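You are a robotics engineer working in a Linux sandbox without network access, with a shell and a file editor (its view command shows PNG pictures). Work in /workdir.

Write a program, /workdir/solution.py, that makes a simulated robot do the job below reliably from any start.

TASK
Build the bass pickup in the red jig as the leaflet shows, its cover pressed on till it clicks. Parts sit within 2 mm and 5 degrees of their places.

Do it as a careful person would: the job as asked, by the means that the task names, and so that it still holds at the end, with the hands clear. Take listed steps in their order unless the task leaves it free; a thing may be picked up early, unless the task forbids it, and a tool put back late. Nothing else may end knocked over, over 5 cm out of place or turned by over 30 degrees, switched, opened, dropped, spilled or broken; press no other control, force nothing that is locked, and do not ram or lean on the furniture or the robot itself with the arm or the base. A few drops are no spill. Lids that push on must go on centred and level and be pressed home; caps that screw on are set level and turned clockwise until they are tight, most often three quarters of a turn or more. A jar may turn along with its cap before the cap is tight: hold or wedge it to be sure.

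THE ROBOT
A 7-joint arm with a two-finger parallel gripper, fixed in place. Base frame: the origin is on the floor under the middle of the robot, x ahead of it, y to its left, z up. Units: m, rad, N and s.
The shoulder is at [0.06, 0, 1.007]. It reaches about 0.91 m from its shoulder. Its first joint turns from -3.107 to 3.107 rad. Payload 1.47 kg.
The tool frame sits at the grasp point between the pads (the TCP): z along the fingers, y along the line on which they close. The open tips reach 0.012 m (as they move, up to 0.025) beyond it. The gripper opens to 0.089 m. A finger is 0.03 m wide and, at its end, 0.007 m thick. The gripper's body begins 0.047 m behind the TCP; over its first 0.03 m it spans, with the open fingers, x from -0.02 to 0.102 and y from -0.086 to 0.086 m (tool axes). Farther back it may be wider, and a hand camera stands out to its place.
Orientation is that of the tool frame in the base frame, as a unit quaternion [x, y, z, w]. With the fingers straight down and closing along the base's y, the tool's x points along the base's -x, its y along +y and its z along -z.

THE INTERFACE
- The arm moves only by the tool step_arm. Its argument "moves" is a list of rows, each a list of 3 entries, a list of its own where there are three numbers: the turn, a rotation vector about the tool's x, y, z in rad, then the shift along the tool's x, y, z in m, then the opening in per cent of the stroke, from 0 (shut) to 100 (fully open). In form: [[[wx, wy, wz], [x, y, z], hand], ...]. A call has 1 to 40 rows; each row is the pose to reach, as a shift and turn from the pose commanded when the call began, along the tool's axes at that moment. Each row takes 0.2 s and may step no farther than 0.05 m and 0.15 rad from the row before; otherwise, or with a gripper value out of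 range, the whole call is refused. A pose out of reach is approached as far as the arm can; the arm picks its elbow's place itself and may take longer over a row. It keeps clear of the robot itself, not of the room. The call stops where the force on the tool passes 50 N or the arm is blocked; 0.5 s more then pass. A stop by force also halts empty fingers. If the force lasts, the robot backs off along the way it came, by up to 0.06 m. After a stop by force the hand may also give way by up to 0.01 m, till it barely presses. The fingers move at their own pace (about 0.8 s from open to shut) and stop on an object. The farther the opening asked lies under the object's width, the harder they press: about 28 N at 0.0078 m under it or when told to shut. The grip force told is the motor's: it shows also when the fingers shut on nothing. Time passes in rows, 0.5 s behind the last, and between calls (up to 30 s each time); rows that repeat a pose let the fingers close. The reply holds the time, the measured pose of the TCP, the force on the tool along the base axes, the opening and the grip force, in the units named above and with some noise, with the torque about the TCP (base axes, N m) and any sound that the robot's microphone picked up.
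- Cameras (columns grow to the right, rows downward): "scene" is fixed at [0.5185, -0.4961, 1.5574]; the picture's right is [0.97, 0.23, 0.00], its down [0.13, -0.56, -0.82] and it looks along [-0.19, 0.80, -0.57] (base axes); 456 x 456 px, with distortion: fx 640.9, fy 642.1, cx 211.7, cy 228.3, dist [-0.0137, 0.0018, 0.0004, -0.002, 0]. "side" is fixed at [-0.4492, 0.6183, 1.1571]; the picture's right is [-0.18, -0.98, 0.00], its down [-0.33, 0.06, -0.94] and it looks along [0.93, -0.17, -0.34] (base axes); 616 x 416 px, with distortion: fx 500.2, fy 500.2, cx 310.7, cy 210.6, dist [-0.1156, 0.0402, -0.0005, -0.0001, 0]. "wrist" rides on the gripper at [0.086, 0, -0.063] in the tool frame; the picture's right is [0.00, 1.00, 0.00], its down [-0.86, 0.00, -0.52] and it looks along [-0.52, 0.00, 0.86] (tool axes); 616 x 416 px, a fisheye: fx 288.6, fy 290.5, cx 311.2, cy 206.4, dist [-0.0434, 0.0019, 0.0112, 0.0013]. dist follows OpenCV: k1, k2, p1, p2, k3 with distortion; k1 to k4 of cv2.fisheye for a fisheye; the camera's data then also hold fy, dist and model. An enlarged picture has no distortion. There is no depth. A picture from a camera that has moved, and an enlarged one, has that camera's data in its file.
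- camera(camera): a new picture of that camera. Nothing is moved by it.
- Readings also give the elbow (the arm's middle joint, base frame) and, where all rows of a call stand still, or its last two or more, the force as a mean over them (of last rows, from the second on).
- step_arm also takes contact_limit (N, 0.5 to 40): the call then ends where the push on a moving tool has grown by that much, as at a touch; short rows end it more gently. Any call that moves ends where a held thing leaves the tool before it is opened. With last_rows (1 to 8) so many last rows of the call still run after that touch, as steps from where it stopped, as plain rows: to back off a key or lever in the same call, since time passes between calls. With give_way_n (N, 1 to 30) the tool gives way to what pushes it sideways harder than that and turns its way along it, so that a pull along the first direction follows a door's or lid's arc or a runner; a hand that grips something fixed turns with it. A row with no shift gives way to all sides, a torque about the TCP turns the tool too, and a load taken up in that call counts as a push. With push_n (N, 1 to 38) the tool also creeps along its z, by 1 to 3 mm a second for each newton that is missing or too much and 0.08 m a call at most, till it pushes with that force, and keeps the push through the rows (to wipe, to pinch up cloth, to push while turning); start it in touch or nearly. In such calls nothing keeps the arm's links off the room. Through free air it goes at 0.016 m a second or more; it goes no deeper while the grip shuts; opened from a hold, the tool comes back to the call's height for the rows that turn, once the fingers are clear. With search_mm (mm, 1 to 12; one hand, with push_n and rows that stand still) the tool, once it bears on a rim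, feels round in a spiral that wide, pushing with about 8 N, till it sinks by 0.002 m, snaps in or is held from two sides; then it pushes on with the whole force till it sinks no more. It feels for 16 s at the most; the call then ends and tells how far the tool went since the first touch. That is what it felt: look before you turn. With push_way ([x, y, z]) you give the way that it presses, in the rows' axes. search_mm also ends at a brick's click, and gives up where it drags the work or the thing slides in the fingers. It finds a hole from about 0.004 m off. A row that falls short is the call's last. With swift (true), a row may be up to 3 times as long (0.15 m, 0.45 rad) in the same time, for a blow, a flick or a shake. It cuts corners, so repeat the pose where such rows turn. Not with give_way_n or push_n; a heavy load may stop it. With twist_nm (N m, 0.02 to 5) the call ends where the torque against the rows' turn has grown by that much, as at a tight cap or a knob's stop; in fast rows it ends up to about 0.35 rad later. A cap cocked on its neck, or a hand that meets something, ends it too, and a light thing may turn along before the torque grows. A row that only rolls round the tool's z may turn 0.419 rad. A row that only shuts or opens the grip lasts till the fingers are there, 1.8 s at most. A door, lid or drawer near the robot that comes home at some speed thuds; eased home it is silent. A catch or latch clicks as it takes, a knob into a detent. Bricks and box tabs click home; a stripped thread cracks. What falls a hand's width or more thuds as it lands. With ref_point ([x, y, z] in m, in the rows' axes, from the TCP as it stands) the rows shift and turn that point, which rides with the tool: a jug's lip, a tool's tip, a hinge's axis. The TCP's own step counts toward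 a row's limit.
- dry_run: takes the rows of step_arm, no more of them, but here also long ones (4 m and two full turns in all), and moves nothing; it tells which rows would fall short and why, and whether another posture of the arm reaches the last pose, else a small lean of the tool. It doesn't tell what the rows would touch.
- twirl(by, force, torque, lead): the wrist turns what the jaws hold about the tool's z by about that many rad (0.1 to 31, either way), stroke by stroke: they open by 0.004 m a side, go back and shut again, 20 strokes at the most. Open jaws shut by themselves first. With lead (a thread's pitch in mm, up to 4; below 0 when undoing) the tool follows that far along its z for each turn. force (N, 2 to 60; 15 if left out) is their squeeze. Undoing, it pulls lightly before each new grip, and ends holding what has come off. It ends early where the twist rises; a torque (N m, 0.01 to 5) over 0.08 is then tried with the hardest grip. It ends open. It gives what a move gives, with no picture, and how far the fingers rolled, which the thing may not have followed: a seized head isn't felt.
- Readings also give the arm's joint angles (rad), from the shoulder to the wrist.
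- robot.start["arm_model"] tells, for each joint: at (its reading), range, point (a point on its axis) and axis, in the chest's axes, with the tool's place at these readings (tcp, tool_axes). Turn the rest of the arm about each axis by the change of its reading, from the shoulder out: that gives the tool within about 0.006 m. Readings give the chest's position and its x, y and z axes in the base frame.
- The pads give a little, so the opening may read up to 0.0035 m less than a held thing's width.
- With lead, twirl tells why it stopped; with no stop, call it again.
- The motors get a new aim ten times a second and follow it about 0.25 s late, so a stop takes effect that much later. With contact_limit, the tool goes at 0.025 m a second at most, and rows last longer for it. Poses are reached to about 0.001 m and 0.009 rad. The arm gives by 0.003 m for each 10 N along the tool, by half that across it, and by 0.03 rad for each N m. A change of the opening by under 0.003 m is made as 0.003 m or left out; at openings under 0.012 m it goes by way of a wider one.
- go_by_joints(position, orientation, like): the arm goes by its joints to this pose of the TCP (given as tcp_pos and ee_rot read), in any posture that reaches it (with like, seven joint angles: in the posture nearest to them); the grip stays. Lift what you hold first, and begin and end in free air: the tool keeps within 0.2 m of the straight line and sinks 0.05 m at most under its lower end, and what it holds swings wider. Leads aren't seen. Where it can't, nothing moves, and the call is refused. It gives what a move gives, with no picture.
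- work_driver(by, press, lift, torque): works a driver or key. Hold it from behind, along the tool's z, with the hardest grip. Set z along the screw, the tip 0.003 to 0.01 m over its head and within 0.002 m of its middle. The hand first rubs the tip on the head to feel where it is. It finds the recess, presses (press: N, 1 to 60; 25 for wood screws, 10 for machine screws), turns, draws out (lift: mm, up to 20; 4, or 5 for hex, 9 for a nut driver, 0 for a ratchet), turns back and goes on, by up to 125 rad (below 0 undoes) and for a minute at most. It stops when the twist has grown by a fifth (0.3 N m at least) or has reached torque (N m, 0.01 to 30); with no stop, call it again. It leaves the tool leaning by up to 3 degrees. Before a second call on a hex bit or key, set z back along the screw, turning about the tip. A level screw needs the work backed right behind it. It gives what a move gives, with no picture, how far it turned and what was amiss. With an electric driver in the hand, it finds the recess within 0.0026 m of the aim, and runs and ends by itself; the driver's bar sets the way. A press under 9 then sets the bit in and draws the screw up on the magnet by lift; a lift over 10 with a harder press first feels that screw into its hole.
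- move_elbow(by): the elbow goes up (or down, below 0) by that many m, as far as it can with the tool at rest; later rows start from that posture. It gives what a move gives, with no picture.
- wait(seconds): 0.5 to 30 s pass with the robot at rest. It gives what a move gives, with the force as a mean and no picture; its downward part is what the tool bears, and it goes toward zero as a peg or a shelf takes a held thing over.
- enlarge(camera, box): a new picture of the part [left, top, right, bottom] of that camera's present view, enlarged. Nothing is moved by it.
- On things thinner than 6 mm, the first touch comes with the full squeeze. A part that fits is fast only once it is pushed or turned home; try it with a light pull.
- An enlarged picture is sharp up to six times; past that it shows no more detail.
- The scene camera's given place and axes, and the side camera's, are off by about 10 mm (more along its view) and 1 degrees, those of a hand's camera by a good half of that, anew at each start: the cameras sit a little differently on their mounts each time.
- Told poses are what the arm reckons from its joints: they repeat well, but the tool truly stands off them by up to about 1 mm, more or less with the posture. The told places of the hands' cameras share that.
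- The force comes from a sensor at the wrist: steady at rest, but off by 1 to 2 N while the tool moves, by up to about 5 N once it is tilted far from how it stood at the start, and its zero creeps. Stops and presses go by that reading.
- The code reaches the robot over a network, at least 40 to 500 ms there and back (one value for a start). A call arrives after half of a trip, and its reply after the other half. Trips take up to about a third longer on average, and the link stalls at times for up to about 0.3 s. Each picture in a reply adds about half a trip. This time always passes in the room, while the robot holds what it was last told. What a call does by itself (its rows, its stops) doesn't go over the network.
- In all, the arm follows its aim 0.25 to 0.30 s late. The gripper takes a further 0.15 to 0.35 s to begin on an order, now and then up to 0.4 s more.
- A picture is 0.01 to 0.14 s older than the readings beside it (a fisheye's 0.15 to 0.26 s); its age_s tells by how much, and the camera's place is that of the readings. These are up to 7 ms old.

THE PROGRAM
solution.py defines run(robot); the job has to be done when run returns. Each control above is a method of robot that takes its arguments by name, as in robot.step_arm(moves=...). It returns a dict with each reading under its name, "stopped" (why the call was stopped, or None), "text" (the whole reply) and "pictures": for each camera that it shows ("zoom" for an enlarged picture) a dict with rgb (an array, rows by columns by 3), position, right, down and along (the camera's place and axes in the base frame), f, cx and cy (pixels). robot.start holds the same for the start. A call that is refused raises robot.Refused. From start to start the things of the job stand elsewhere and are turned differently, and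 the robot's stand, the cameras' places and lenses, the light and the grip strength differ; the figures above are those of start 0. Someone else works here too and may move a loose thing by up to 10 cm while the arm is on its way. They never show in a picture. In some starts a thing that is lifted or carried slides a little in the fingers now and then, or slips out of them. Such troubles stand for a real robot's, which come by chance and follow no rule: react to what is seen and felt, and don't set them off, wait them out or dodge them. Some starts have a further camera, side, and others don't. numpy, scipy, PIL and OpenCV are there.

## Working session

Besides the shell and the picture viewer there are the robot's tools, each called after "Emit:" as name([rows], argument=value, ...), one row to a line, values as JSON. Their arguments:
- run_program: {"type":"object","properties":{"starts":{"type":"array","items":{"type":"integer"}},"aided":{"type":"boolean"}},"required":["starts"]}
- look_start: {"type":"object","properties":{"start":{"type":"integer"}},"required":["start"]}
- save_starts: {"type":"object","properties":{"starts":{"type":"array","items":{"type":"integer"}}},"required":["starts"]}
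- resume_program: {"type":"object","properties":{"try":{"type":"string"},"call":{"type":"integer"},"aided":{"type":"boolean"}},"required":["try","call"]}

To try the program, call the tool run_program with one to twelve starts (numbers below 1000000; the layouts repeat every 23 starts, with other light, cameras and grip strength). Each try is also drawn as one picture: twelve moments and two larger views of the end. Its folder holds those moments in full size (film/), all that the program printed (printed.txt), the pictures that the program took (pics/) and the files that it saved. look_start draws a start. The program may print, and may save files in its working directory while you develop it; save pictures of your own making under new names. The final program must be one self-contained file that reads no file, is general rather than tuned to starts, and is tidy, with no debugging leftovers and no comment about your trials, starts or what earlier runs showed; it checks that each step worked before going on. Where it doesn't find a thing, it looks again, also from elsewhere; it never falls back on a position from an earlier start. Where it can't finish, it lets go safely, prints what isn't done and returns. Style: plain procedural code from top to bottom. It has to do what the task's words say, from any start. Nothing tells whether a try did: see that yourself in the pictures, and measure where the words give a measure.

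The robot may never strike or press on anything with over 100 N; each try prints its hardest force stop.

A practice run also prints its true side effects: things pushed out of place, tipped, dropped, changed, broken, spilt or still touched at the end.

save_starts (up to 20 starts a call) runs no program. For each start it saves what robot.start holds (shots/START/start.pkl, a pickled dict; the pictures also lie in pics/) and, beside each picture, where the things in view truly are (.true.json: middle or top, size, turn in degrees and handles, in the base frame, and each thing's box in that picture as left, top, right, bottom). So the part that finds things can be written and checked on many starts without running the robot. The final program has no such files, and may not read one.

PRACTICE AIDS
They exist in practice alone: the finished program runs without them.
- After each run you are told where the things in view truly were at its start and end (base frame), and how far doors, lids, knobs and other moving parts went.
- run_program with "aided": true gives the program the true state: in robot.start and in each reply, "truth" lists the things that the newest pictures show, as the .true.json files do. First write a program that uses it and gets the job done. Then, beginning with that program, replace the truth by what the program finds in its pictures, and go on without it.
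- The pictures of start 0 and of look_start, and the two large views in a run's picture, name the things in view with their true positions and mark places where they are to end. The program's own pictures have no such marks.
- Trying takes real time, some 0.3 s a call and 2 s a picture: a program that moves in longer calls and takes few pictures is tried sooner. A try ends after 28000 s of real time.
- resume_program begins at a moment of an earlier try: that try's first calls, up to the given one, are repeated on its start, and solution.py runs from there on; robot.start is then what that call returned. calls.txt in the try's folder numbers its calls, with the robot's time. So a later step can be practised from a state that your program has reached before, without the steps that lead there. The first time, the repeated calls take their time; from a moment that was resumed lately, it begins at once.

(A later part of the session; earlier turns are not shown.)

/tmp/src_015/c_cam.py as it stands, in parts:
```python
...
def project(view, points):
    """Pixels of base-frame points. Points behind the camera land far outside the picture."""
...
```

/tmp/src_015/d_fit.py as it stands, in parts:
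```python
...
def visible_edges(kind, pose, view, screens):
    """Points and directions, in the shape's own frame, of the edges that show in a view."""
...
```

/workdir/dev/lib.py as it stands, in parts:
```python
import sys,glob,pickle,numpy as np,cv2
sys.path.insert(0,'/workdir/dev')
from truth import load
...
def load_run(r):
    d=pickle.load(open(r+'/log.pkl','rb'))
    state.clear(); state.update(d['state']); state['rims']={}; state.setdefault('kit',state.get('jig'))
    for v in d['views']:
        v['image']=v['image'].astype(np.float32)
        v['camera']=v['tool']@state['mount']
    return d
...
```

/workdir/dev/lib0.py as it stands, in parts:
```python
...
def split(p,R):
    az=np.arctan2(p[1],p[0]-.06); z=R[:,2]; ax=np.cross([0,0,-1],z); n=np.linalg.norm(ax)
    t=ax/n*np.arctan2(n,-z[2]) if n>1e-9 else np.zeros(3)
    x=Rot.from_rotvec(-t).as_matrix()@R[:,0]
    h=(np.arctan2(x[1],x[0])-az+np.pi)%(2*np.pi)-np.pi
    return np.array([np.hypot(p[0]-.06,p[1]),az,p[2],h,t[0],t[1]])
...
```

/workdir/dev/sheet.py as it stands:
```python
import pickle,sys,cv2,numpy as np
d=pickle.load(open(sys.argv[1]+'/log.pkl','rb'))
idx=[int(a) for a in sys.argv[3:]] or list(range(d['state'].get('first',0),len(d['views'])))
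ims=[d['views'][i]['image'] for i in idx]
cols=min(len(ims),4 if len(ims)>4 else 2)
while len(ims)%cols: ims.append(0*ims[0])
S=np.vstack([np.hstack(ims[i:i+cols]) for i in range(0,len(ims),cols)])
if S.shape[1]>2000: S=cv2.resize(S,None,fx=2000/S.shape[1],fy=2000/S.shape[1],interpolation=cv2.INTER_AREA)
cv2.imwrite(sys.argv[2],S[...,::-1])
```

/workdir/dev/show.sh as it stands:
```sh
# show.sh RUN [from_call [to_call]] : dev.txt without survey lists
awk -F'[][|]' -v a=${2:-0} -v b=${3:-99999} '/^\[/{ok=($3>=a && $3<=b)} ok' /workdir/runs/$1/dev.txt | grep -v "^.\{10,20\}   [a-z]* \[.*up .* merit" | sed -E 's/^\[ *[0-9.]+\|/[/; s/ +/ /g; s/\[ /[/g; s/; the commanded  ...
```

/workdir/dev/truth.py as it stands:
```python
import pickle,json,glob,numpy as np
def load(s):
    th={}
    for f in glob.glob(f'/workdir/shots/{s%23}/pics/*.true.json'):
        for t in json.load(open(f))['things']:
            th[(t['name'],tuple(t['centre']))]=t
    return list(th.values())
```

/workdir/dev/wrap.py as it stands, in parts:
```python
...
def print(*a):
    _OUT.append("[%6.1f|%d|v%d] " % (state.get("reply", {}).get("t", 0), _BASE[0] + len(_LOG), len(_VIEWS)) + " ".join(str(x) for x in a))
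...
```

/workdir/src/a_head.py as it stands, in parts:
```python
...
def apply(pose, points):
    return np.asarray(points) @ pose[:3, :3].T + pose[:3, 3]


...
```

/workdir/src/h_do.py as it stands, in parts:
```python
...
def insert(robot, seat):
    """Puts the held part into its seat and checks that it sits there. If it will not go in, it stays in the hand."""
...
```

```bash
cd /workdir; cp -r src dev/src_018
python3 dev/sum.py -q '018_*' | sed -E 's/inspected (\w+) \[[^]]*\] up (\[[^]]*\]) merit (\S+) off \[[^]]*\]/insp \1 \3/g; s/set down (\w+) \[[^]]*\] up (\[[^]]*\]) dz (\S+) \[[^]]*\]/down \3/g' | cut -c1-330
```

```text
## 018_start100
OK@19
54/v17 magnet [12.3 0 18 0 4.8 5.5] s0.91 cl-0.0 HOLD 0.94 shift [1.5 -0.3 0.2] [-0.1 -2.9 0.2] L0.5 d5 S1(9.6s) seat 0.93/0.99 0.9 0.3..2.8 T0.1 OK@67
69/v20 spacer [5.6 0 6 0 4.3 5.5] s0.97 cl0.5 L0.0 d4.5 ! the spacer is not in the fingers.; @75 T1.7 H0.1 T0.1 OK@98
117/v33 coil [22 0 0 0 7 5.5] s0.17 ! the coil is no longer where it was seen.; @117
241/v72 cover [53.9 -36 40 -7 13 5.5] s0.94 cl-0.3 down -0.5; insp cover 0.89; @254
257/v77 cover [53 0 0 0 13 5.5] s0.90 cl0.2 L0.0 d1.8 seat 0.84/1.00 0.6 1.6..1.7 OK@265 T1.4 press 20 -0.1 [-4.6, -10.2, 20.3] ['heard: snap']; T0.1 The pickup is built and its cover is pressed home.; | 601.5s real 1951 cpu 74 views 79
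## 018_start102
OK@23 insp baseplate 0.65;
193/v55 pole [9.4 0 0 0 8 5.5] s0.86 cl-0.1 L8.5 d8.6 seat 0.85/0.99 0.3 0.7..0.7 OK@201 insp pole 0.73;
209/v61 pole [9.4 10 24 0 4.2 4] s0.85 cl0.2 down 1.3; insp pole 0.79; @222
224/v66 pole None s0.65 cl0.1 down 0.8; insp pole 0.75; @237
251/v74 cover [53 0 18 0 13 5.5] s0.92 cl0.0 L0.0 d1.5 seat 0.86/0.99 0.6 1.4..1.9 OK@259 T1.9 press 20 0.9 [-1.5, -8.5, 19.7] []; press 28 0.2 [-3.0, -14.1, 27.4] ['heard: snap']; T0.4 The pickup is built and its cover is pressed home.; | 557.1s real 1698 cpu 42 views 76
## 018_start103
OK@21 insp baseplate 0.85;
110/v30 coil [22 0 0 0 7 5.5] s0.94 cl0.2 L0.0 d9.1 S0.8(18.8s) seat 0.94/0.96 0.2 0.3..1.1 OK@119 insp coil 0.90;
188/v54 pole [9.4 0 0 0 8 5.5] s0.88 cl-0.9 L10.5 d19.2 S8.6(4.1s) seat 0.91/1.00 0.2 -0.2..-0.2 OK@197 insp pole 0.87; insp pole 0.90;
211/v63 pole [9.4 13 40 0 4.2 4] s0.83 cl-0.4 down 0.3; insp pole 0.81; @224
228/v68 pole None s0.81 cl-0.3 down 0.8; insp pole 0.84; @241
254/v76 pole [9.4 10 32 0 3.4 3] s0.95 cl1.7 HOLD 0.75 shift [-0.9 -0.4 0.8] [-0 -3.9 0] down 0.3; insp pole 0.85; @267
271/v81 pole None s0.70 cl-0.1 down 1.0; insp pole 0.82; @284
298/v89 cover [53 0 32 0 13 5.5] s0.90 cl0.4 L0.0 d1.6 seat 0.82/0.99 0.4 1.1..1.9 OK@306 T1.8 press 20 0.3 [-3.8, -9.7, 20.3] ['heard: snap']; T0.6 The pickup is built and its cover is pressed home.; | 716.4s real 2220 cpu 60 views 91
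## 018_start110
OK@23
43/v16 baseplate [53.6 0 -6 0 2.8 5.5] s0.73 cl0.8 L0.0 d0.6 seat 0.72/0.92 0.6 0.1..0.4 T1.1 H0.9 T1.1 H1.0 T0.8 OK@61
92/v25 spacer [5.6 0 6 0 4.3 3] s0.96 cl0.4 L0.0 d2.9 S1.2(10.9s) seat 0.87/0.91 0.5 1.2..2.9 T0.9 H0.9 T0.9 H0.8 T1.0 insp spacer 0.80; @117 T1.0 H0.9 T0.8 OK@124
126/v31 coil [22 0 0 0 7 5.5] s0.93 cl-0.4 HOLD 0.90 shift [0.5 -0 1.8] [0 -1.1 0.1] L0.0 d1.1 seat 0.94/0.97 0.4 0.6..0.9 OK@134 insp coil 0.79;
206/v55 pole [9.4 0 0 0 8 5.5] s0.83 cl-0.5 L10.0 d10.4 seat 0.88/1.00 0.3 -0.0..-0.0 OK@214 insp pole 0.90; insp pole 0.76;
229/v64 pole [9.4 -10 0 0 4.2 5.5] s0.88 cl-0.1 down 0.8; insp pole 0.73; @242
244/v69 pole None s0.40 ! the pole is no longer where it was seen.; @244 insp pole 0.84; insp pole 0.81;
276/v84 pole None s0.76 cl-0.9 down 0.4; insp pole 0.78; @289
303/v92 pole [9.4 7 32 0 3.8 4] s0.76 cl0.1 down 0.5; insp pole 0.72; @316
320/v97 pole None s0.39 ! the pole is no longer where it was seen.; @320 insp pole 0.78;
346/v109 pole None s0.39 ! the pole is no longer where it was seen.; @346 JIG 0.72 [1.5 0.5 -0.2] -0.1 insp pole 0.61;
374/v123 pole None s0.49 cl-0.1 down 0.1; insp pole 0.61; @387
403/v131 cover [53 0 18 0 13 5.5] s0.91 cl0.2 L0.0 d1.9 seat 0.87/0.99 0.2 1.5..1.7 OK@411 T2.3 press 20 1.6 [-2.2, -8.9, 20.1] []; press 28 0.7 [-3.2, -13.3, 27.1] ['heard: snap']; T1.1 The pickup is built and its cover is pressed home.; | 834.9s real 2451 cpu 83 views 133
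## 018_start92
OK@19
39/v14 baseplate [53.6 0 0 0 2.8 4] s0.73 cl0.3 L0.5 d0.6 seat 0.74/0.91 0.5 0.3..0.5 T0.4 OK@51 insp magnet 0.87;
59/v20 magnet [71.9 10 24 0 4.8 4] s0.95 cl0.1 down 0.3; insp magnet 0.87; @72
90/v28 spacer [5.6 0 18 0 4.3 5.5] s0.90 cl0.5 travel stopped stopped in row 6: the held thing left the tool; ! the spacer is not in the fingers.; @93
128/v40 spacer [71.9 -14.7 0 0 4.3 3] s0.89 cl-0.6 HOLD 0.96 shift [-0.4 0.1 -0.4] [0.5 2.6 -1] down 0.2; insp spacer 0.84; @141
144/v45 spacer [5.6 0 0 0 4.3 5.5] s0.98 cl-0.1 travel stopped stopped in row 6: the held thing left the tool; ! the spacer is not in the fingers.; @147
169/v54 spacer [5.6 0 0 0 4.3 5.5] s0.91 cl0.3 L0.0 d3 S2.9(17.5s) seat 0.91/0.46 2.8 -1.0..0.4 T2.1 H2.0 T2.1 H1.9 T2.2 insp spacer 0.70; @194
198/v60 spacer [5.6 13 -6 0 2.5 5.5] s0.96 cl-0.3 HOLD 0.88 shift [-0.8 -0.4 -0.4] [0 -2.2 0.5] L0.0 d3.3 ! the spacer is not in the fingers.; @204
226/v72 spacer [5.6 0 0 0 2.9 5.5] s0.82 cl0.2 GAP0.0 ! the spacer is not in the fingers.; @228
372/v114 cover [53.9 -36 40 -7 13 5.5] s0.92 cl0.3 travel stopped stopped in row 5: the held thing left the tool; ! the cover is not in the fingers.; @375
397/v123 cover [53 0 32 0 13 5.5] s0.95 cl-0.3 L0.0 d1.6 seat 0.85/1.00 0.4 1.3..1.5 OK@405 T1.6 press 20 1.0 [-3.6, -8.1, 19.9] []; press 28 0.2 [-4.4, -11.1, 27.0] ['heard: snap']; T0.5 The pickup is built and its cover is pressed home.; | 1033.3s real 2822 cpu 132 views 125
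## 018_start94
OK@23 insp baseplate 0.86;
80/v25 spacer [5.6 0 0 0 4.3 5.5] s0.95 cl-0.1 L0.0 d2.8 S-0.2(7.8s) seat 0.89/0.71 0.5 0.4..0.7 T0.2 OK@93 insp spacer 0.91;
199/v58 pole [9.4 0 0 0 8 5.5] s0.86 cl0.8 L7.5 d18.8 S5.5(5.2s) seat 0.91/1.00 0.1 0.2..0.2 OK@208 insp pole 0.85;
216/v64 pole [9.4 10 32 0 4.2 4] s0.86 cl-0.3 down 0.6; insp pole 0.77; @229
233/v69 pole None s0.70 cl-0.2 GAP0.0 ! the pole is not in the fingers.; @235 insp pole 0.81;
261/v81 pole [9.4 0 0 0 3.8 5.5] s0.86 cl-0.3 down 0.9; insp pole 0.82; @274
276/v86 pole None s0.72 cl-0.6 down 0.7; insp pole 0.76; @289
305/v94 cover [53 0 0 0 13 5.5] s0.86 cl-0.1 L0.0 d1.7 seat 0.83/1.00 0.3 1.5..1.6 OK@313 T1.7 press 20 0.2 [-8.3, -6.0, 19.8] ['heard: snap']; T0.3 The pickup is built and its cover is pressed home.; | 787.2s real 2280 cpu 44 views 96
## 018_start96
OK@21
41/v15 baseplate [53.6 0 0 0 2.8 4] s0.76 cl0.9 GAP0.0 ! the baseplate is not in the fingers.; @43
201/v60 pole [9.4 0 0 0 8 5.5] s0.88 cl0.4 L9.0 d18.5 S6.1(19.0s) seat 0.92/1.00 0.3 -0.4..-0.4 OK@210 insp pole 0.88;
218/v66 pole [9.4 -7 0 0 4.2 5.5] s0.87 cl-0.8 down 0.9; insp pole 0.87; @231
233/v71 pole None s0.82 cl-0.1 down 0.8; insp pole 0.85; @246
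260/v79 cover [53 0 32 0 13 5.5] s0.91 cl0.2 L0.0 d1.3 seat 0.82/0.98 0.3 1.3..1.7 OK@268 T1.6 press 20 0.2 [-3.5, -7.5, 19.4] ['heard: snap']; T0.5 The pickup is built and its cover is pressed home.; | 584.3s real 1925 cpu 54 views 81
## 018_start99
OK@23 insp baseplate 0.81;
47/v19 baseplate [53.6 -13 0 0 2.8 5.5] s0.77 cl0.1 L1.0 d0.7 seat 0.69/0.93 0.5 -0.0..0.4 T-0.0 OK@59 insp magnet 0.88;
67/v25 magnet [71.9 14.7 32 0 4.3 4] s0.76 cl-0.3 HOLD 0.97 shift [0.5 -0.3 0.4] [0.1 3.3 0] down 0.4; insp magnet 0.89; @80
214/v63 pole [9.4 0 0 0 8 5.5] s0.89 cl-0.4 L8.5 d19.9 S6.4(6.5s) seat 0.90/1.00 0.2 0.2..0.2 OK@223 insp pole 0.83;
231/v69 pole [9.4 -10 0 0 4.2 5.5] s0.90 cl0.3 down 0.8; insp pole 0.85; @244
246/v74 pole None s0.67 cl-0.0 down 0.8; insp pole 0.80; @259
261/v79 pole [9.4 0 0 0 8 5.5] s0.77 cl-0.1 L8.5 d20.3 S6.3(6.1s) seat 0.92/1.00 0.2 0.7..0.7 OK@270 insp cover 0.95;
278/v85 cover [53 0 0 0 13 5.5] s0.89 cl0.2 L0.0 d2.1 seat 0.87/0.99 0.4 1.5..1.8 OK@286 T1.4 press 20 0.7 [-7.2, -2.1, 20.0] []; press 28 -0.0 [-11.5, -2.6, 28.9] ['heard: snap']; T0.5 The pickup is built and its cover is pressed home.; | 658.1s real 2155 cpu 58 views 87
```

View /workdir/runs/018_start92/film.png

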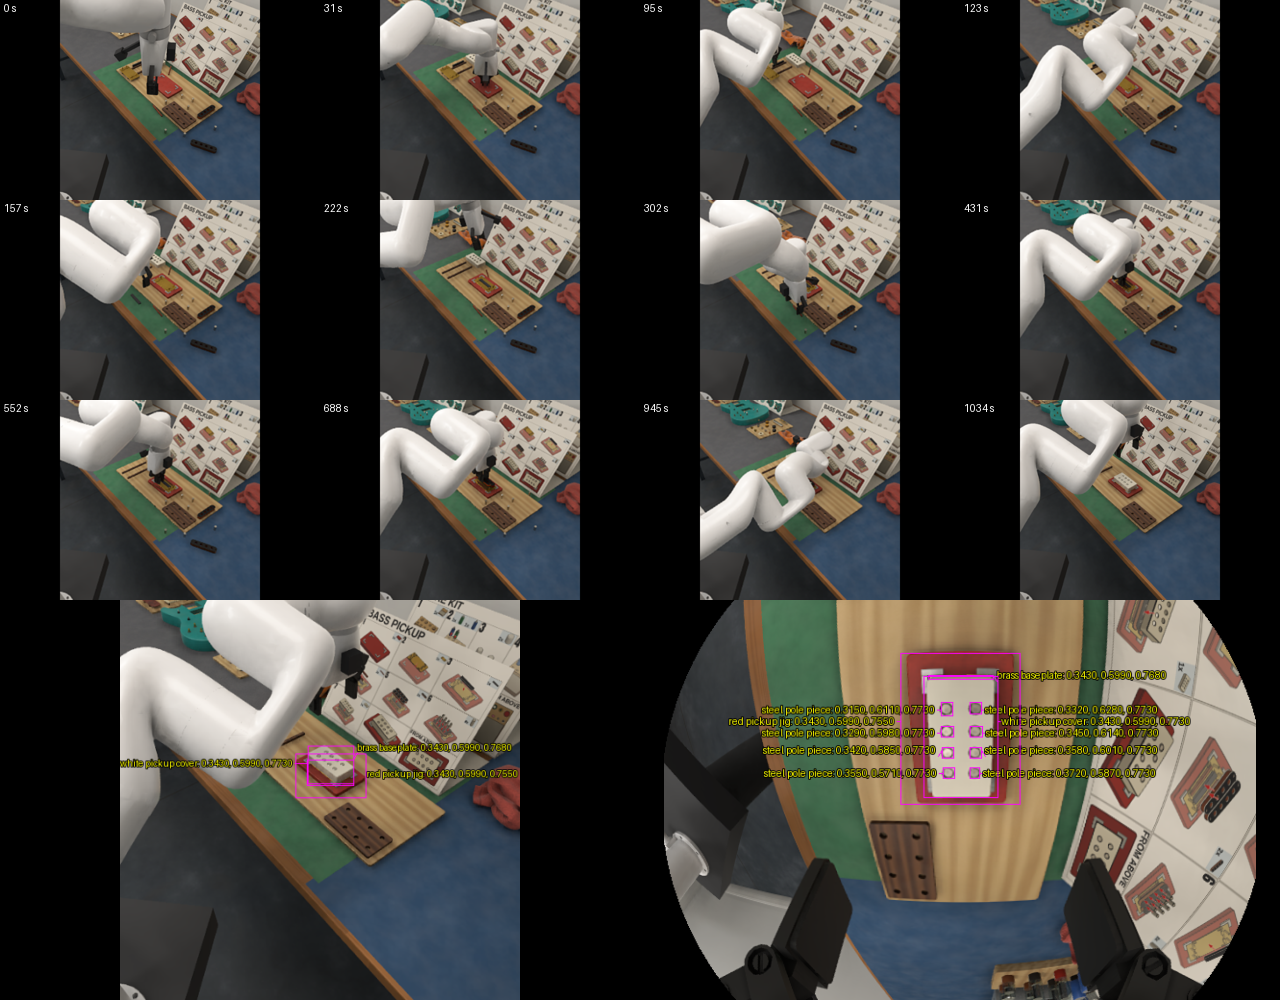

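```bash
cd /workdir; grep -h "   baseplate \|pick basep\|closed" runs/018_start96/dev.txt | head -6 | cut -c1-200; echo; W=200 bash dev/show.sh 018_start92 169 228 | grep -v "jig sup\|helped\|touch"; grep "   spacer" runs/018_start92/dev.txt | cut -c1-90; python3 dev/sheet.py runs/018_start92 /tmp/s.png 53 54 55 57 59 60 70 71
```

```text
[  52.1|39|v14]    baseplate [-180.2  -80.    -4. ] up 1.00 merit 0.83
[  74.8|41|v15] pick baseplate [53.6  0.   0.   0.   2.8  4. ] cost 1.0 floor 5.8 support 0.76 match 0.81 moved [0.4 0.2 0.8] [ 0.1 -0.1 -0.1]
[  80.7|43|v15]   closed: short 0.9 gap 0.0 of 53.6 force [-0.7, -1.1, 6.6] 22.4
[  99.4|59|v23]    baseplate [-180.7  -80.    -3.9] up 1.00 merit 0.85
[ 119.3|61|v24] pick baseplate [53.6  0.   0.   0.   2.8  4. ] cost 1.0 floor 4.6 support 0.75 match 0.86 moved [0.3 0.4 0.7] [ 0.3 -0.1 -0.1]
[ 124.4|63|v24]   closed: short 0.0 gap 54.0 of 53.6 force [0.0, -0.1, 0.2] 27.6

[169|v54] pick spacer [5.6 0. 0. 0. 4.3 5.5] cost 0.2 floor 1.3 support 0.91 match 0.65 moved [0.2 0.1 0. ] [0.1 0.1 -0.3]
[171|v54] closed: short 0.3 gap 5.9 of 5.6 force [0.2, -0.1, 0.7] 27.5
[173|v55] hold support 0.83 shift [-0.8 -0.1 -0.3] [-0. -0.2 0.3]
[173|v55] base baseplate support 0.79 [-0.3 -0.4 0.1] -0.0
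[174|v55] over [-0.2 0.2 5.4] lift 0.0
[175|v55] down [-0. 0.5 3. ] [0.1, -0.4, 1.8] True
[176|v55] search [0.2 0.9 2.9] [0.4, -0.2, 1.4] t 17.5 chest axes: [[1.0, 0.0, 0.0], [0.0, 1.0,
[178|v56] base baseplate support 0.73 [0.3 0.4 0.1] -0.0
[178|v56] seated support 0.91 match 0.46 side 2.8 z -1.0..0.4
[194|v59] inspected spacer [-3.6 -19.2 6.8] up [0.04 -0. 1. ] merit 0.70 off [-2.3 2.7 1.8]
[194|v59] --- again 194 built 3
[198|v60] pick spacer [5.6 13. -6. 0. 2.5 5.5] cost 4.2 floor 1.2 support 0.96 match 0.59 moved [0.2 -0.1 0. ] [0. 0. 0.1]
[200|v60] closed: short -0.3 gap 5.9 of 5.6 force [0.2, -0.2, 0.6] 27.0
[202|v61] hold support 0.88 shift [-0.8 -0.4 -0.4] [0. -2.2 0.5]
[202|v61] base baseplate support 0.76 [0.5 0.5 0.1] -0.1
[203|v61] over [-0.3 0.1 6.3] lift 0.0
[204|v61] down [-0.3 1.2 3.3] [0.3, -0.1, 1.4] True
[204|v61] Looking again, as the spacer is not in the fingers.
[204|v61] --- again 204 built 3
[226|v72] pick spacer [5.6 0. 0. 0. 2.9 5.5] cost 2.3 floor 0.7 support 0.82 match 0.58 moved [-0.1 0.7 -0. ] [0.1 0.1 0.2]
[228|v72] closed: short 0.2 gap 0.0 of 5.6 force [-0.2, -1.2, 4.2] 21.9
[228|v72] Looking again, as the spacer is not in the fingers.
[228|v72] --- again 228 built 3
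[  66.9|37|v13]    spacer [-72.9  96.1  -8.9] up 1.00 merit 0.89
[  66.9|37|v13]    spacer [  96.1 -123.   -17. ] up 1.00 merit 0.80
[ 236.4|111|v36]    spacer [-57.   66.8  -9.1] up 1.00 merit 0.85
[ 236.4|111|v36]    spacer [  96.1 -123.1  -17.1] up 1.00 merit 0.81
[ 377.3|167|v53]    spacer [ -18.1 -158.8  -17.3] up 1.00 merit 0.88
[ 527.4|224|v71]    spacer [  2.3 -38.8   2.6] up 1.00 merit 0.83
[ 585.3|246|v80]    spacer [  2.2 -38.5   2.6] up 1.00 merit 0.89
```

View /tmp/s.png

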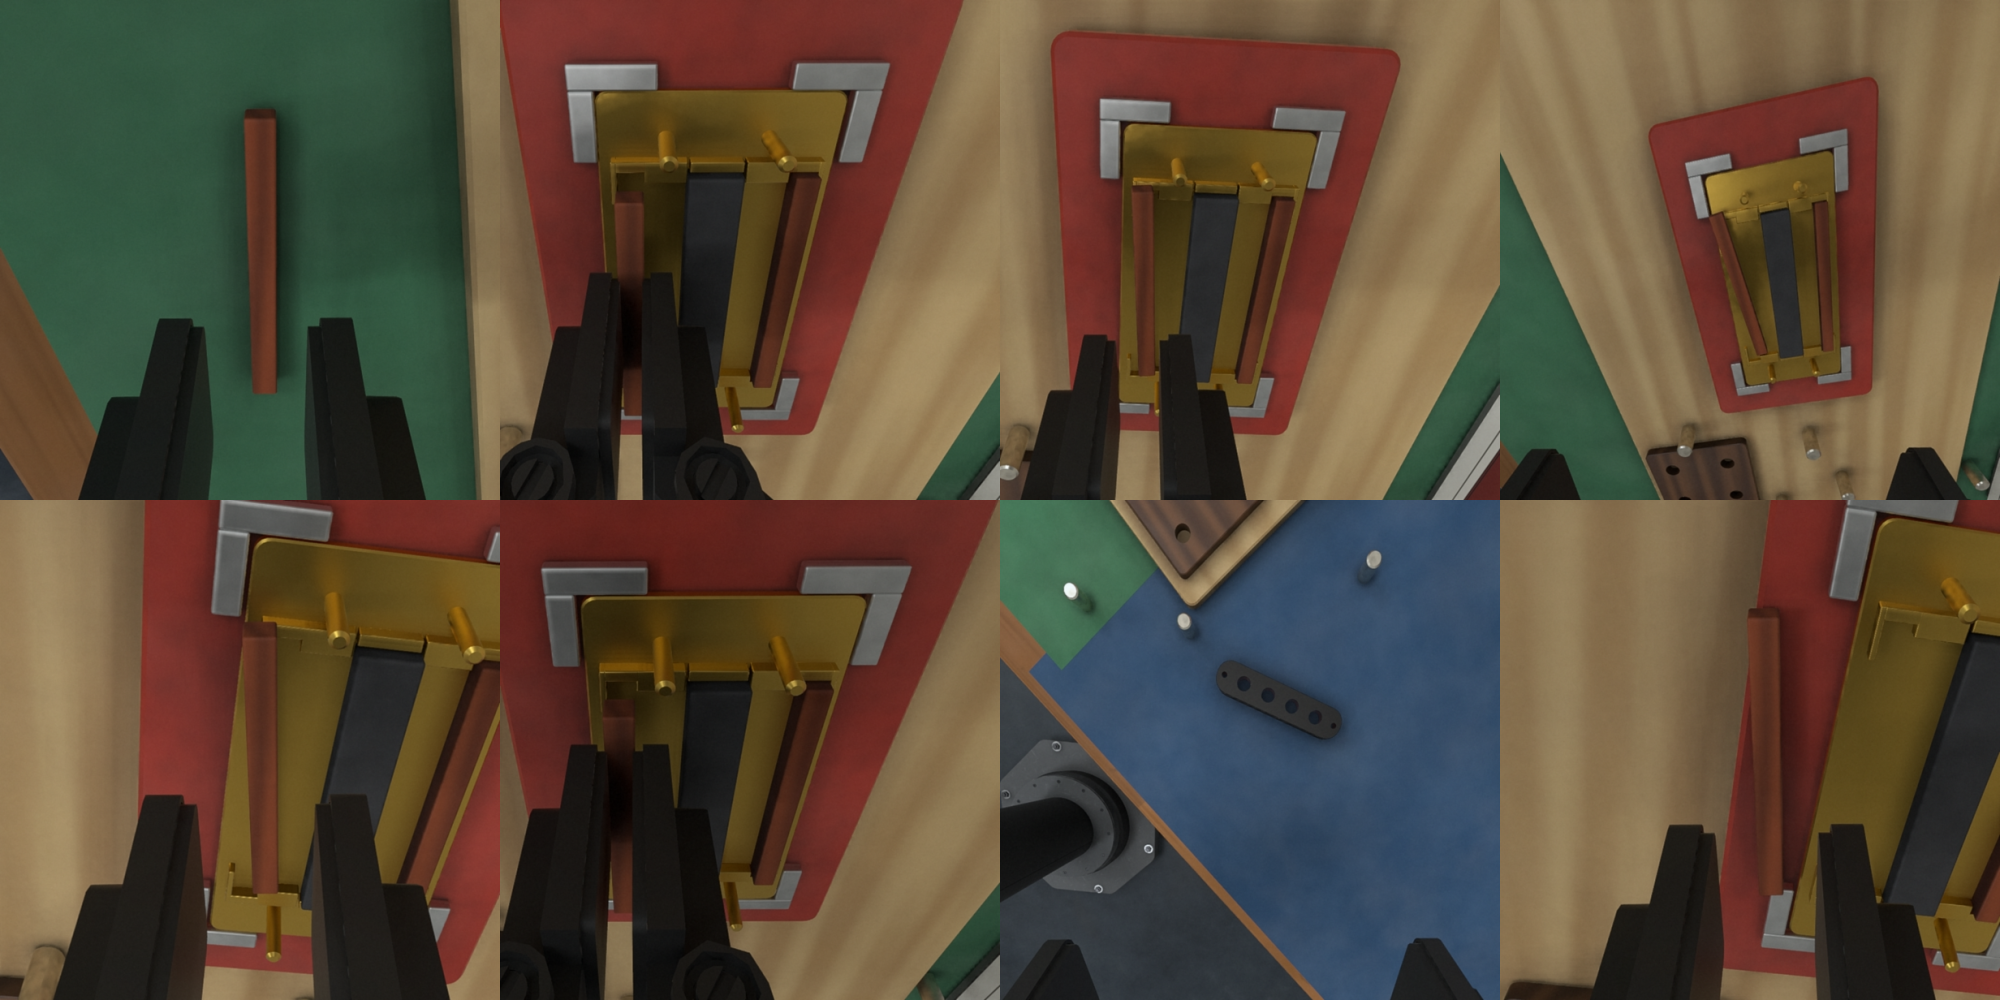

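```bash
cd /workdir; python3 - <<'E'
import sys; sys.path.insert(0,'dev')
from truth import load
seen=set()
for k in range(23):
    for t in load(k):
        if k==0 and t['name'] not in seen and any(w in t['name'] for w in ('spacer','magnet','pole','coil','cover','plate','jig')):
            seen.add(t['name']); print({a:b for a,b in t.items() if a not in('box',)})
        if 'spacer' in t['name'] and t['tilt']>30: print(k,{a:b for a,b in t.items() if a not in('box',)})
E
grep -h -A1 "pick spacer \[ *5" runs/01[3-8]*/dev.txt | grep -o "gap [0-9.]* of" | sort | uniq -c; grep -h -A1 "pick magnet \[ *12" runs/01[3-8]*/dev.txt | grep -o "gap [0-9.]* of" | sort | uniq -c
```

```text
{'name': 'brass baseplate', 'centre': [0.159, 0.668, 0.763], 'size': [0.108, 0.054, 0.017], 'yaw': -45.0, 'tilt': 0, 'foot_top_z': [0.755, 0.772]}
{'name': 'bar magnet', 'centre': [0.19, 0.753, 0.754], 'size': [0.072, 0.013, 0.006], 'yaw': 44.0, 'tilt': 90, 'foot_top_z': [0.748, 0.761]}
{'name': 'wooden spacer', 'centre': [0.324, 0.443, 0.743], 'size': [0.072, 0.006, 0.006], 'yaw': -52.0, 'tilt': 0, 'foot_top_z': [0.74, 0.746]}
{'name': 'wound coil', 'centre': [0.511, 0.284, 0.746], 'size': [0.098, 0.022, 0.013], 'yaw': -17.0, 'tilt': 0, 'foot_top_z': [0.74, 0.753]}
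{'name': 'steel pole piece', 'centre': [0.356, 0.481, 0.759], 'size': [0.01, 0.01, 0.022], 'yaw': -17.0, 'tilt': 0, 'foot_top_z': [0.748, 0.77]}
{'name': 'white pickup cover', 'centre': [0.277, 0.786, 0.759], 'size': [0.106, 0.053, 0.022], 'yaw': -45.0, 'tilt': 0, 'foot_top_z': [0.748, 0.77]}
1 {'name': 'wooden spacer', 'centre': [0.091, 0.724, 0.743], 'size': [0.072, 0.006, 0.006], 'yaw': -136.0, 'tilt': 180, 'foot_top_z': [0.74, 0.746]}
11 {'name': 'wooden spacer', 'centre': [0.126, 0.773, 0.743], 'size': [0.072, 0.006, 0.006], 'yaw': -158.0, 'tilt': 90, 'foot_top_z': [0.74, 0.746]}
20 {'name': 'wooden spacer', 'centre': [0.13, 0.764, 0.743], 'size': [0.072, 0.006, 0.006], 'yaw': -125.0, 'tilt': 90, 'foot_top_z': [0.74, 0.746]}
      1 gap 0.0 of
     11 gap 5.5 of
     13 gap 5.6 of
     10 gap 5.7 of
      3 gap 5.9 of
      1 gap 6.0 of
      3 gap 12.3 of
      5 gap 12.4 of
      5 gap 12.5 of
      4 gap 12.7 of
      4 gap 12.8 of
      2 gap 12.9 of
```

```bash
cd /workdir; for r in runs/01[3-8]*; do echo -n "${r#runs/}: "; grep -A1 "pick \(spacer\|magnet\) \[ *\(5\|12\)" $r/dev.txt | grep -o "gap [0-9.]* of" | cut -d' ' -f2 | tr '\n' ' '; echo; done | grep -v ": $"; python3 dev/sum.py 018_start103 | grep spacer | cut -c1-200; python3 - <<'E'
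import pickle
d=pickle.load(open('/workdir/runs/018_start92/log.pkl','rb'))
print([(i+1,r['finger_gap']) for i,(n,k,r) in enumerate(d['log']) if 'finger_gap' in r and r['finger_gap']<0.007 and r['finger_gap']>0.004])
E
```

```text
014_start17: 12.3 12.7 12.3 12.7 5.5 5.5 
014_start19: 12.5 12.8 12.5 12.8 5.5 5.5 
014_start3: 12.9 5.6 5.6 
014_start6: 12.4 12.4 5.7 5.7 5.7 5.7 
015_start0: 12.4 5.6 5.6 
015_start6: 12.7 5.7 5.7 
015_start7: 12.5 5.7 5.7 
015_start8: 12.8 5.7 5.7 
018_start100: 12.5 5.5 5.5 
018_start102: 12.4 5.6 5.6 
018_start103: 12.9 6.0 5.5 
018_start110: 12.4 5.6 5.6 
018_start92: 12.3 5.6 5.6 5.6 5.9 5.9 0.0 5.9 
018_start94: 12.5 5.5 5.5 
018_start96: 12.8 5.6 5.6 
018_start99: 12.7 5.5 5.5 
78/v24 spacer [5.6 0 40 0 4.3 5.5] s0.96 cl0.3 L0.0 d2.5 S-0.4(7.9s) seat 0.82/0.77 0.4 1.0..1.9 T0.3 OK@91
95/v27 spacer [5.6 0 6 0 3.9 4] s0.98 cl-0.1 L0.0 d2.4 S0.5(12.1s) seat 0.89/0.95 0.6 1.1..2.3 T0.4 OK@108
[(92, 0.0056), (115, 0.0056), (116, 0.0056), (118, 0.0056), (119, 0.0056), (120, 0.0056), (146, 0.0056), (171, 0.0059), (172, 0.0059), (174, 0.0059), (175, 0.0059), (176, 0.0059), (200, 0.0059), (201, 0.0059), (203, 0.0059), (251, 0.0059), (252, 0.0059), (254, 0.0059), (255, 0.0059), (256, 0.0059)]
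```

```bash
cd /workdir; for r in runs/01[3-8]*; do grep -A1 "pick \(spacer\|magnet\|coil\) \[ *\(5\|12\|22\)" $r/dev.txt | tr '\n' ' ' | sed 's/--/\n/g' | sed -E 's/.*pick (\w+) \[ *([^]]*)\] cost \S+ floor (\S+).*short (\S+) gap (\S+) of \S+ force (\[[^]]*\]) (\S+).*/\1 gap \5 [\2] floor \3 short \4 F \7/; s/ +/ /g' | sed "s/$/ ${r#runs/}/"; echo; done | grep "^magnet\|^spacer gap [56].[09]\|^spacer gap 5.7" | sort; for r in runs/018*; do grep -A1 "pick pole \[ *9.4 *0. *0. *0. *8" $r/dev.txt | grep -o "gap [0-9.]*" | cut -c5- | tr '\n' ' '; grep -A1 "pick coil" $r/dev.txt | grep -o "gap [0-9.]*" | cut -c5- | tr '\n' ' ';echo $r; done
```

```text
magnet gap 12.3 [12.3 0. 0. 0. 4.8 5.5] floor 1.4 short 0.4 F 27.9 018_start92
magnet gap 12.3 [12.3 0. 0. 0. 4.8 5.5] floor 1.8 short -0.0 F 28.5 014_start17
magnet gap 12.3 [12.3 0. 0. 0. 4.8 5.5] floor 5.7 short 0.4 F 28.0 014_start17
magnet gap 12.4 [12.3 0. 0. 0. 4.8 5.5] floor 0.7 short -0.7 F 28.0 014_start6
magnet gap 12.4 [12.3 0. 0. 0. 4.8 5.5] floor 1.3 short 0.2 F 27.8 015_start0
magnet gap 12.4 [12.3 0. 0. 0. 4.8 5.5] floor 1.5 short 0.1 F 27.9 018_start110
magnet gap 12.4 [12.3 0. 0. 0. 4.8 5.5] floor 3.8 short -0.4 F 27.9 014_start6
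magnet gap 12.4 [12.3 0. 0. 0. 4.8 5.5] floor 6.0 short -0.3 F 28.3 018_start102
magnet gap 12.5 [12.3 0. 0. 0. 4.8 5.5] floor 1.2 short -0.4 F 27.5 015_start7
magnet gap 12.5 [12.3 0. 0. 0. 4.8 5.5] floor 1.2 short 0.3 F 27.8 014_start19
magnet gap 12.5 [12.3 0. 0. 0. 4.8 5.5] floor 5.8 short -0.1 F 27.9 018_start94
magnet gap 12.5 [12.3 0. 0. 0. 4.8 5.5] floor 5.9 short 0.1 F 27.9 014_start19
magnet gap 12.5 [12.3 0. 18. 0. 4.8 5.5] floor 6.9 short -0.0 F 27.5 018_start100
magnet gap 12.7 [12.3 0. 0. 0. 4.8 5.5] floor 1.2 short 0.3 F 27.8 018_start99
magnet gap 12.7 [12.3 0. 0. 0. 4.8 5.5] floor 1.5 short 0.0 F 27.8 015_start6
magnet gap 12.7 [12.3 0. 0. 0. 4.8 5.5] floor 1.5 short 0.1 F 27.9 014_start17
magnet gap 12.7 [12.3 0. 0. 0. 4.8 5.5] floor 1.7 short 0.2 F 28.0 014_start17
magnet gap 12.8 [12.3 0. 0. 0. 4.8 5.5] floor 0.9 short -0.2 F 27.8 014_start19
magnet gap 12.8 [12.3 0. 0. 0. 4.8 5.5] floor 1.6 short 0.0 F 27.6 014_start19
magnet gap 12.8 [12.3 0. 0. 0. 4.8 5.5] floor 5.9 short 0.6 F 28.1 018_start96
magnet gap 12.8 [12.3 0. 18. 0. 4.8 5.5] floor 6.8 short 0.1 F 28.0 015_start8
magnet gap 12.9 [12.3 0. 0. 0. 4.8 5.5] floor 1.0 short -0.0 F 28.3 014_start3
magnet gap 12.9 [12.3 0. 0. 0. 4.8 5.5] floor 5.9 short 0.2 F 28.5 018_start103
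spacer gap 5.7 [5.6 -8. 6. 0. 4.3 4. ] floor 1.6 short -0.5 F 27.1 015_start7
spacer gap 5.7 [5.6 0. 0. 0. 3.6 4. ] floor 2.4 short 0.2 F 26.7 015_start6
spacer gap 5.7 [5.6 0. 0. 0. 3.9 4. ] floor 1.9 short -0.2 F 27.3 014_start6
spacer gap 5.7 [5.6 0. 0. 0. 4.3 5.5] floor 5.7 short 0.3 F 26.6 015_start7
spacer gap 5.7 [5.6 0. 0. 0. 4.3 5.5] floor 5.8 short -0.3 F 26.8 014_start6
spacer gap 5.7 [5.6 0. 0. 0. 4.3 5.5] floor 5.9 short -0.0 F 27.3 015_start6
spacer gap 5.7 [5.6 0. 32. 0. 4.3 3. ] floor 6.2 short -0.8 F 26.3 015_start8
spacer gap 5.7 [5.6 0. 6. 0. 4.3 5.5] floor 5.7 short 0.2 F 26.9 015_start8
spacer gap 5.7 [5.6 4. -6. 0. 2.9 5.5] floor 0.4 short 0.2 F 26.4 014_start6
spacer gap 5.7 [5.6 4. -6. 0. 3.2 5.5] floor 0.5 short 0.4 F 26.5 014_start6
spacer gap 5.9 [5.6 0. 0. 0. 2.9 5.5] floor 0.7 short 0.0 F 26.8 018_start92
spacer gap 5.9 [5.6 0. 0. 0. 4.3 5.5] floor 1.3 short 0.3 F 27.5 018_start92
spacer gap 5.9 [5.6 13. -6. 0. 2.5 5.5] floor 1.2 short -0.3 F 27.0 018_start92
spacer gap 6.0 [5.6 0. 40. 0. 4.3 5.5] floor 1.5 short 0.3 F 27.2 018_start103
9.6 9.6 9.6 9.3 9.3 9.6 9.6 22.0 22.0 runs/018_start100
9.2 9.2 9.6 9.6 9.2 9.6 9.6 9.6 22.1 22.1 runs/018_start102
9.7 9.2 9.2 9.7 9.7 9.2 9.7 9.7 22.1 22.1 runs/018_start103
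9.2 9.2 9.2 9.6 9.6 9.6 9.6 9.6 22.0 22.0 runs/018_start110
9.2 9.5 9.5 9.5 9.5 9.2 9.5 22.1 22.1 runs/018_start92
9.4 9.4 9.7 9.7 9.7 9.7 9.7 9.4 21.8 21.8 runs/018_start94
9.2 9.6 9.6 9.6 9.6 9.6 9.2 9.6 22.0 22.0 runs/018_start96
9.6 9.1 9.6 9.6 9.6 9.1 9.1 9.6 22.1 22.1 runs/018_start99
```

```bash
cd /workdir
cat > dev/over.py <<'E'
# over.py RUN:view[:kind] ... : views with the listed things' edges drawn in (as known when the view was taken)
import sys; sys.path.insert(0,'/workdir/dev')
from lib import *
ims=[]
for a in sys.argv[1:]:
    r,i,*k=a.split(':'); d=load_run('/workdir/runs/'+r); v=d['views'][int(i)]; im=np.uint8(v['image']).copy()
    things=v['things']+([dict(kind=v['held']['kind'],pose=v['tool']@v['held']['hold'])] if v['held'] else [])
    for t in things:
        if k and t['kind']!=k[0]: continue
        p,_=visible_edges(t['kind'],t['pose'],v,())
        for q in project(v,apply(t['pose'],p)): cv2.circle(im,tuple(np.int32(q.round()).tolist()),1,(0,255,255),-1)
    cv2.putText(im,a,(5,20),0,.6,(255,255,0),1); ims.append(im)
c=min(len(ims),3)
while len(ims)%c: ims.append(0*ims[0])
cv2.imwrite('/tmp/s.png',np.vstack([np.hstack(ims[i:i+c]) for i in range(0,len(ims),c)])[...,::-1])
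E
python3 dev/over.py 018_start110:68 018_start110:96 018_start110:108 018_start110:122 018_start94:68 018_start94:85; grep -h "pick pole None" -A1 runs/018_start{94,110}/dev.txt | cut -c1-170;  grep -h "inspected pole" runs/018_start94/dev.txt | cut -c1-150
```

```text
[ 577.4|233|v69] pick pole None cost 10.0 floor 0.5 support 0.70 match 1.00 moved [-0.5 -0.1  0.1] [-0.   0.1 -0.6]
[ 584.3|235|v69]   closed: short -0.2 gap 0.0 of 9.4 force [-1.2, -1.8, 0.7] 21.4
--
[ 672.8|276|v86] pick pole None cost 10.0 floor 0.5 support 0.72 match 1.00 moved [-0.3 -0.   0.1] [-0.   0.1  0.2]
[ 679.5|278|v86]   closed: short -0.6 gap 9.4 of 9.4 force [-1.4, 0.3, -1.6] 28.2
--
[ 503.8|244|v69] pick pole None cost 10.0 floor 0.5 support 0.40 match 0.68 moved [ 1.5 -1.2  0. ] [-0.   0.  -1.6]
[ 503.8|244|v69] Looking again, as the pole is no longer where it was seen.
--
[ 558.7|276|v84] pick pole None cost 10.0 floor 0.5 support 0.76 match 1.00 moved [-1.  -0.6  0.1] [-0.   0.   0.2]
[ 564.2|278|v84]   closed: short -0.9 gap 9.2 of 9.4 force [0.2, -0.2, 2.9] 27.8
--
[ 647.3|320|v97] pick pole None cost 10.0 floor 0.5 support 0.39 match 0.80 moved [ 0.9 -1.2  0.1] [ 0.  -0.  -3.4]
[ 647.3|320|v97] Looking again, as the pole is no longer where it was seen.
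--
[ 690.0|346|v109] pick pole None cost 10.0 floor 0.5 support 0.39 match 0.66 moved [ 1.4 -1.5  0.1] [ 0.  -0.  -1.5]
[ 690.0|346|v109] Looking again, as the pole is no longer where it was seen.
--
[ 739.5|374|v123] pick pole None cost 10.0 floor 0.5 support 0.49 match 0.96 moved [-1.3  0.2 -0. ] [ 0.  -0.   0.6]
[ 744.9|376|v123]   closed: short -0.1 gap 9.2 of 9.4 force [0.3, 0.2, 3.6] 27.8
[ 530.3|214|v63] inspected pole [ 47.3 128.6 -15.5] up [-1.   -0.    0.01] merit 0.85 off [-0.4  0.4 -0.3]
[ 567.1|229|v68] inspected pole [119.6  49.9  -7.7] up [-1. -0.  0.] merit 0.77 off [-0.1  0.3 -1. ]
[ 631.4|259|v80] inspected pole [99.6 73.2 -7.3] up [-1. -0.  0.] merit 0.81 off [ 0.  -0.   0.2]
[ 667.1|274|v85] inspected pole [123.1  50.6  -7.4] up [-1.  0.  0.] merit 0.82 off [ 0.1 -2.8 -0.9]
[ 704.6|289|v90] inspected pole [120.9  49.5  -1.1] up [-0.  0.  1.] merit 0.76 off [-0.7 -0.7 -0.7]
```

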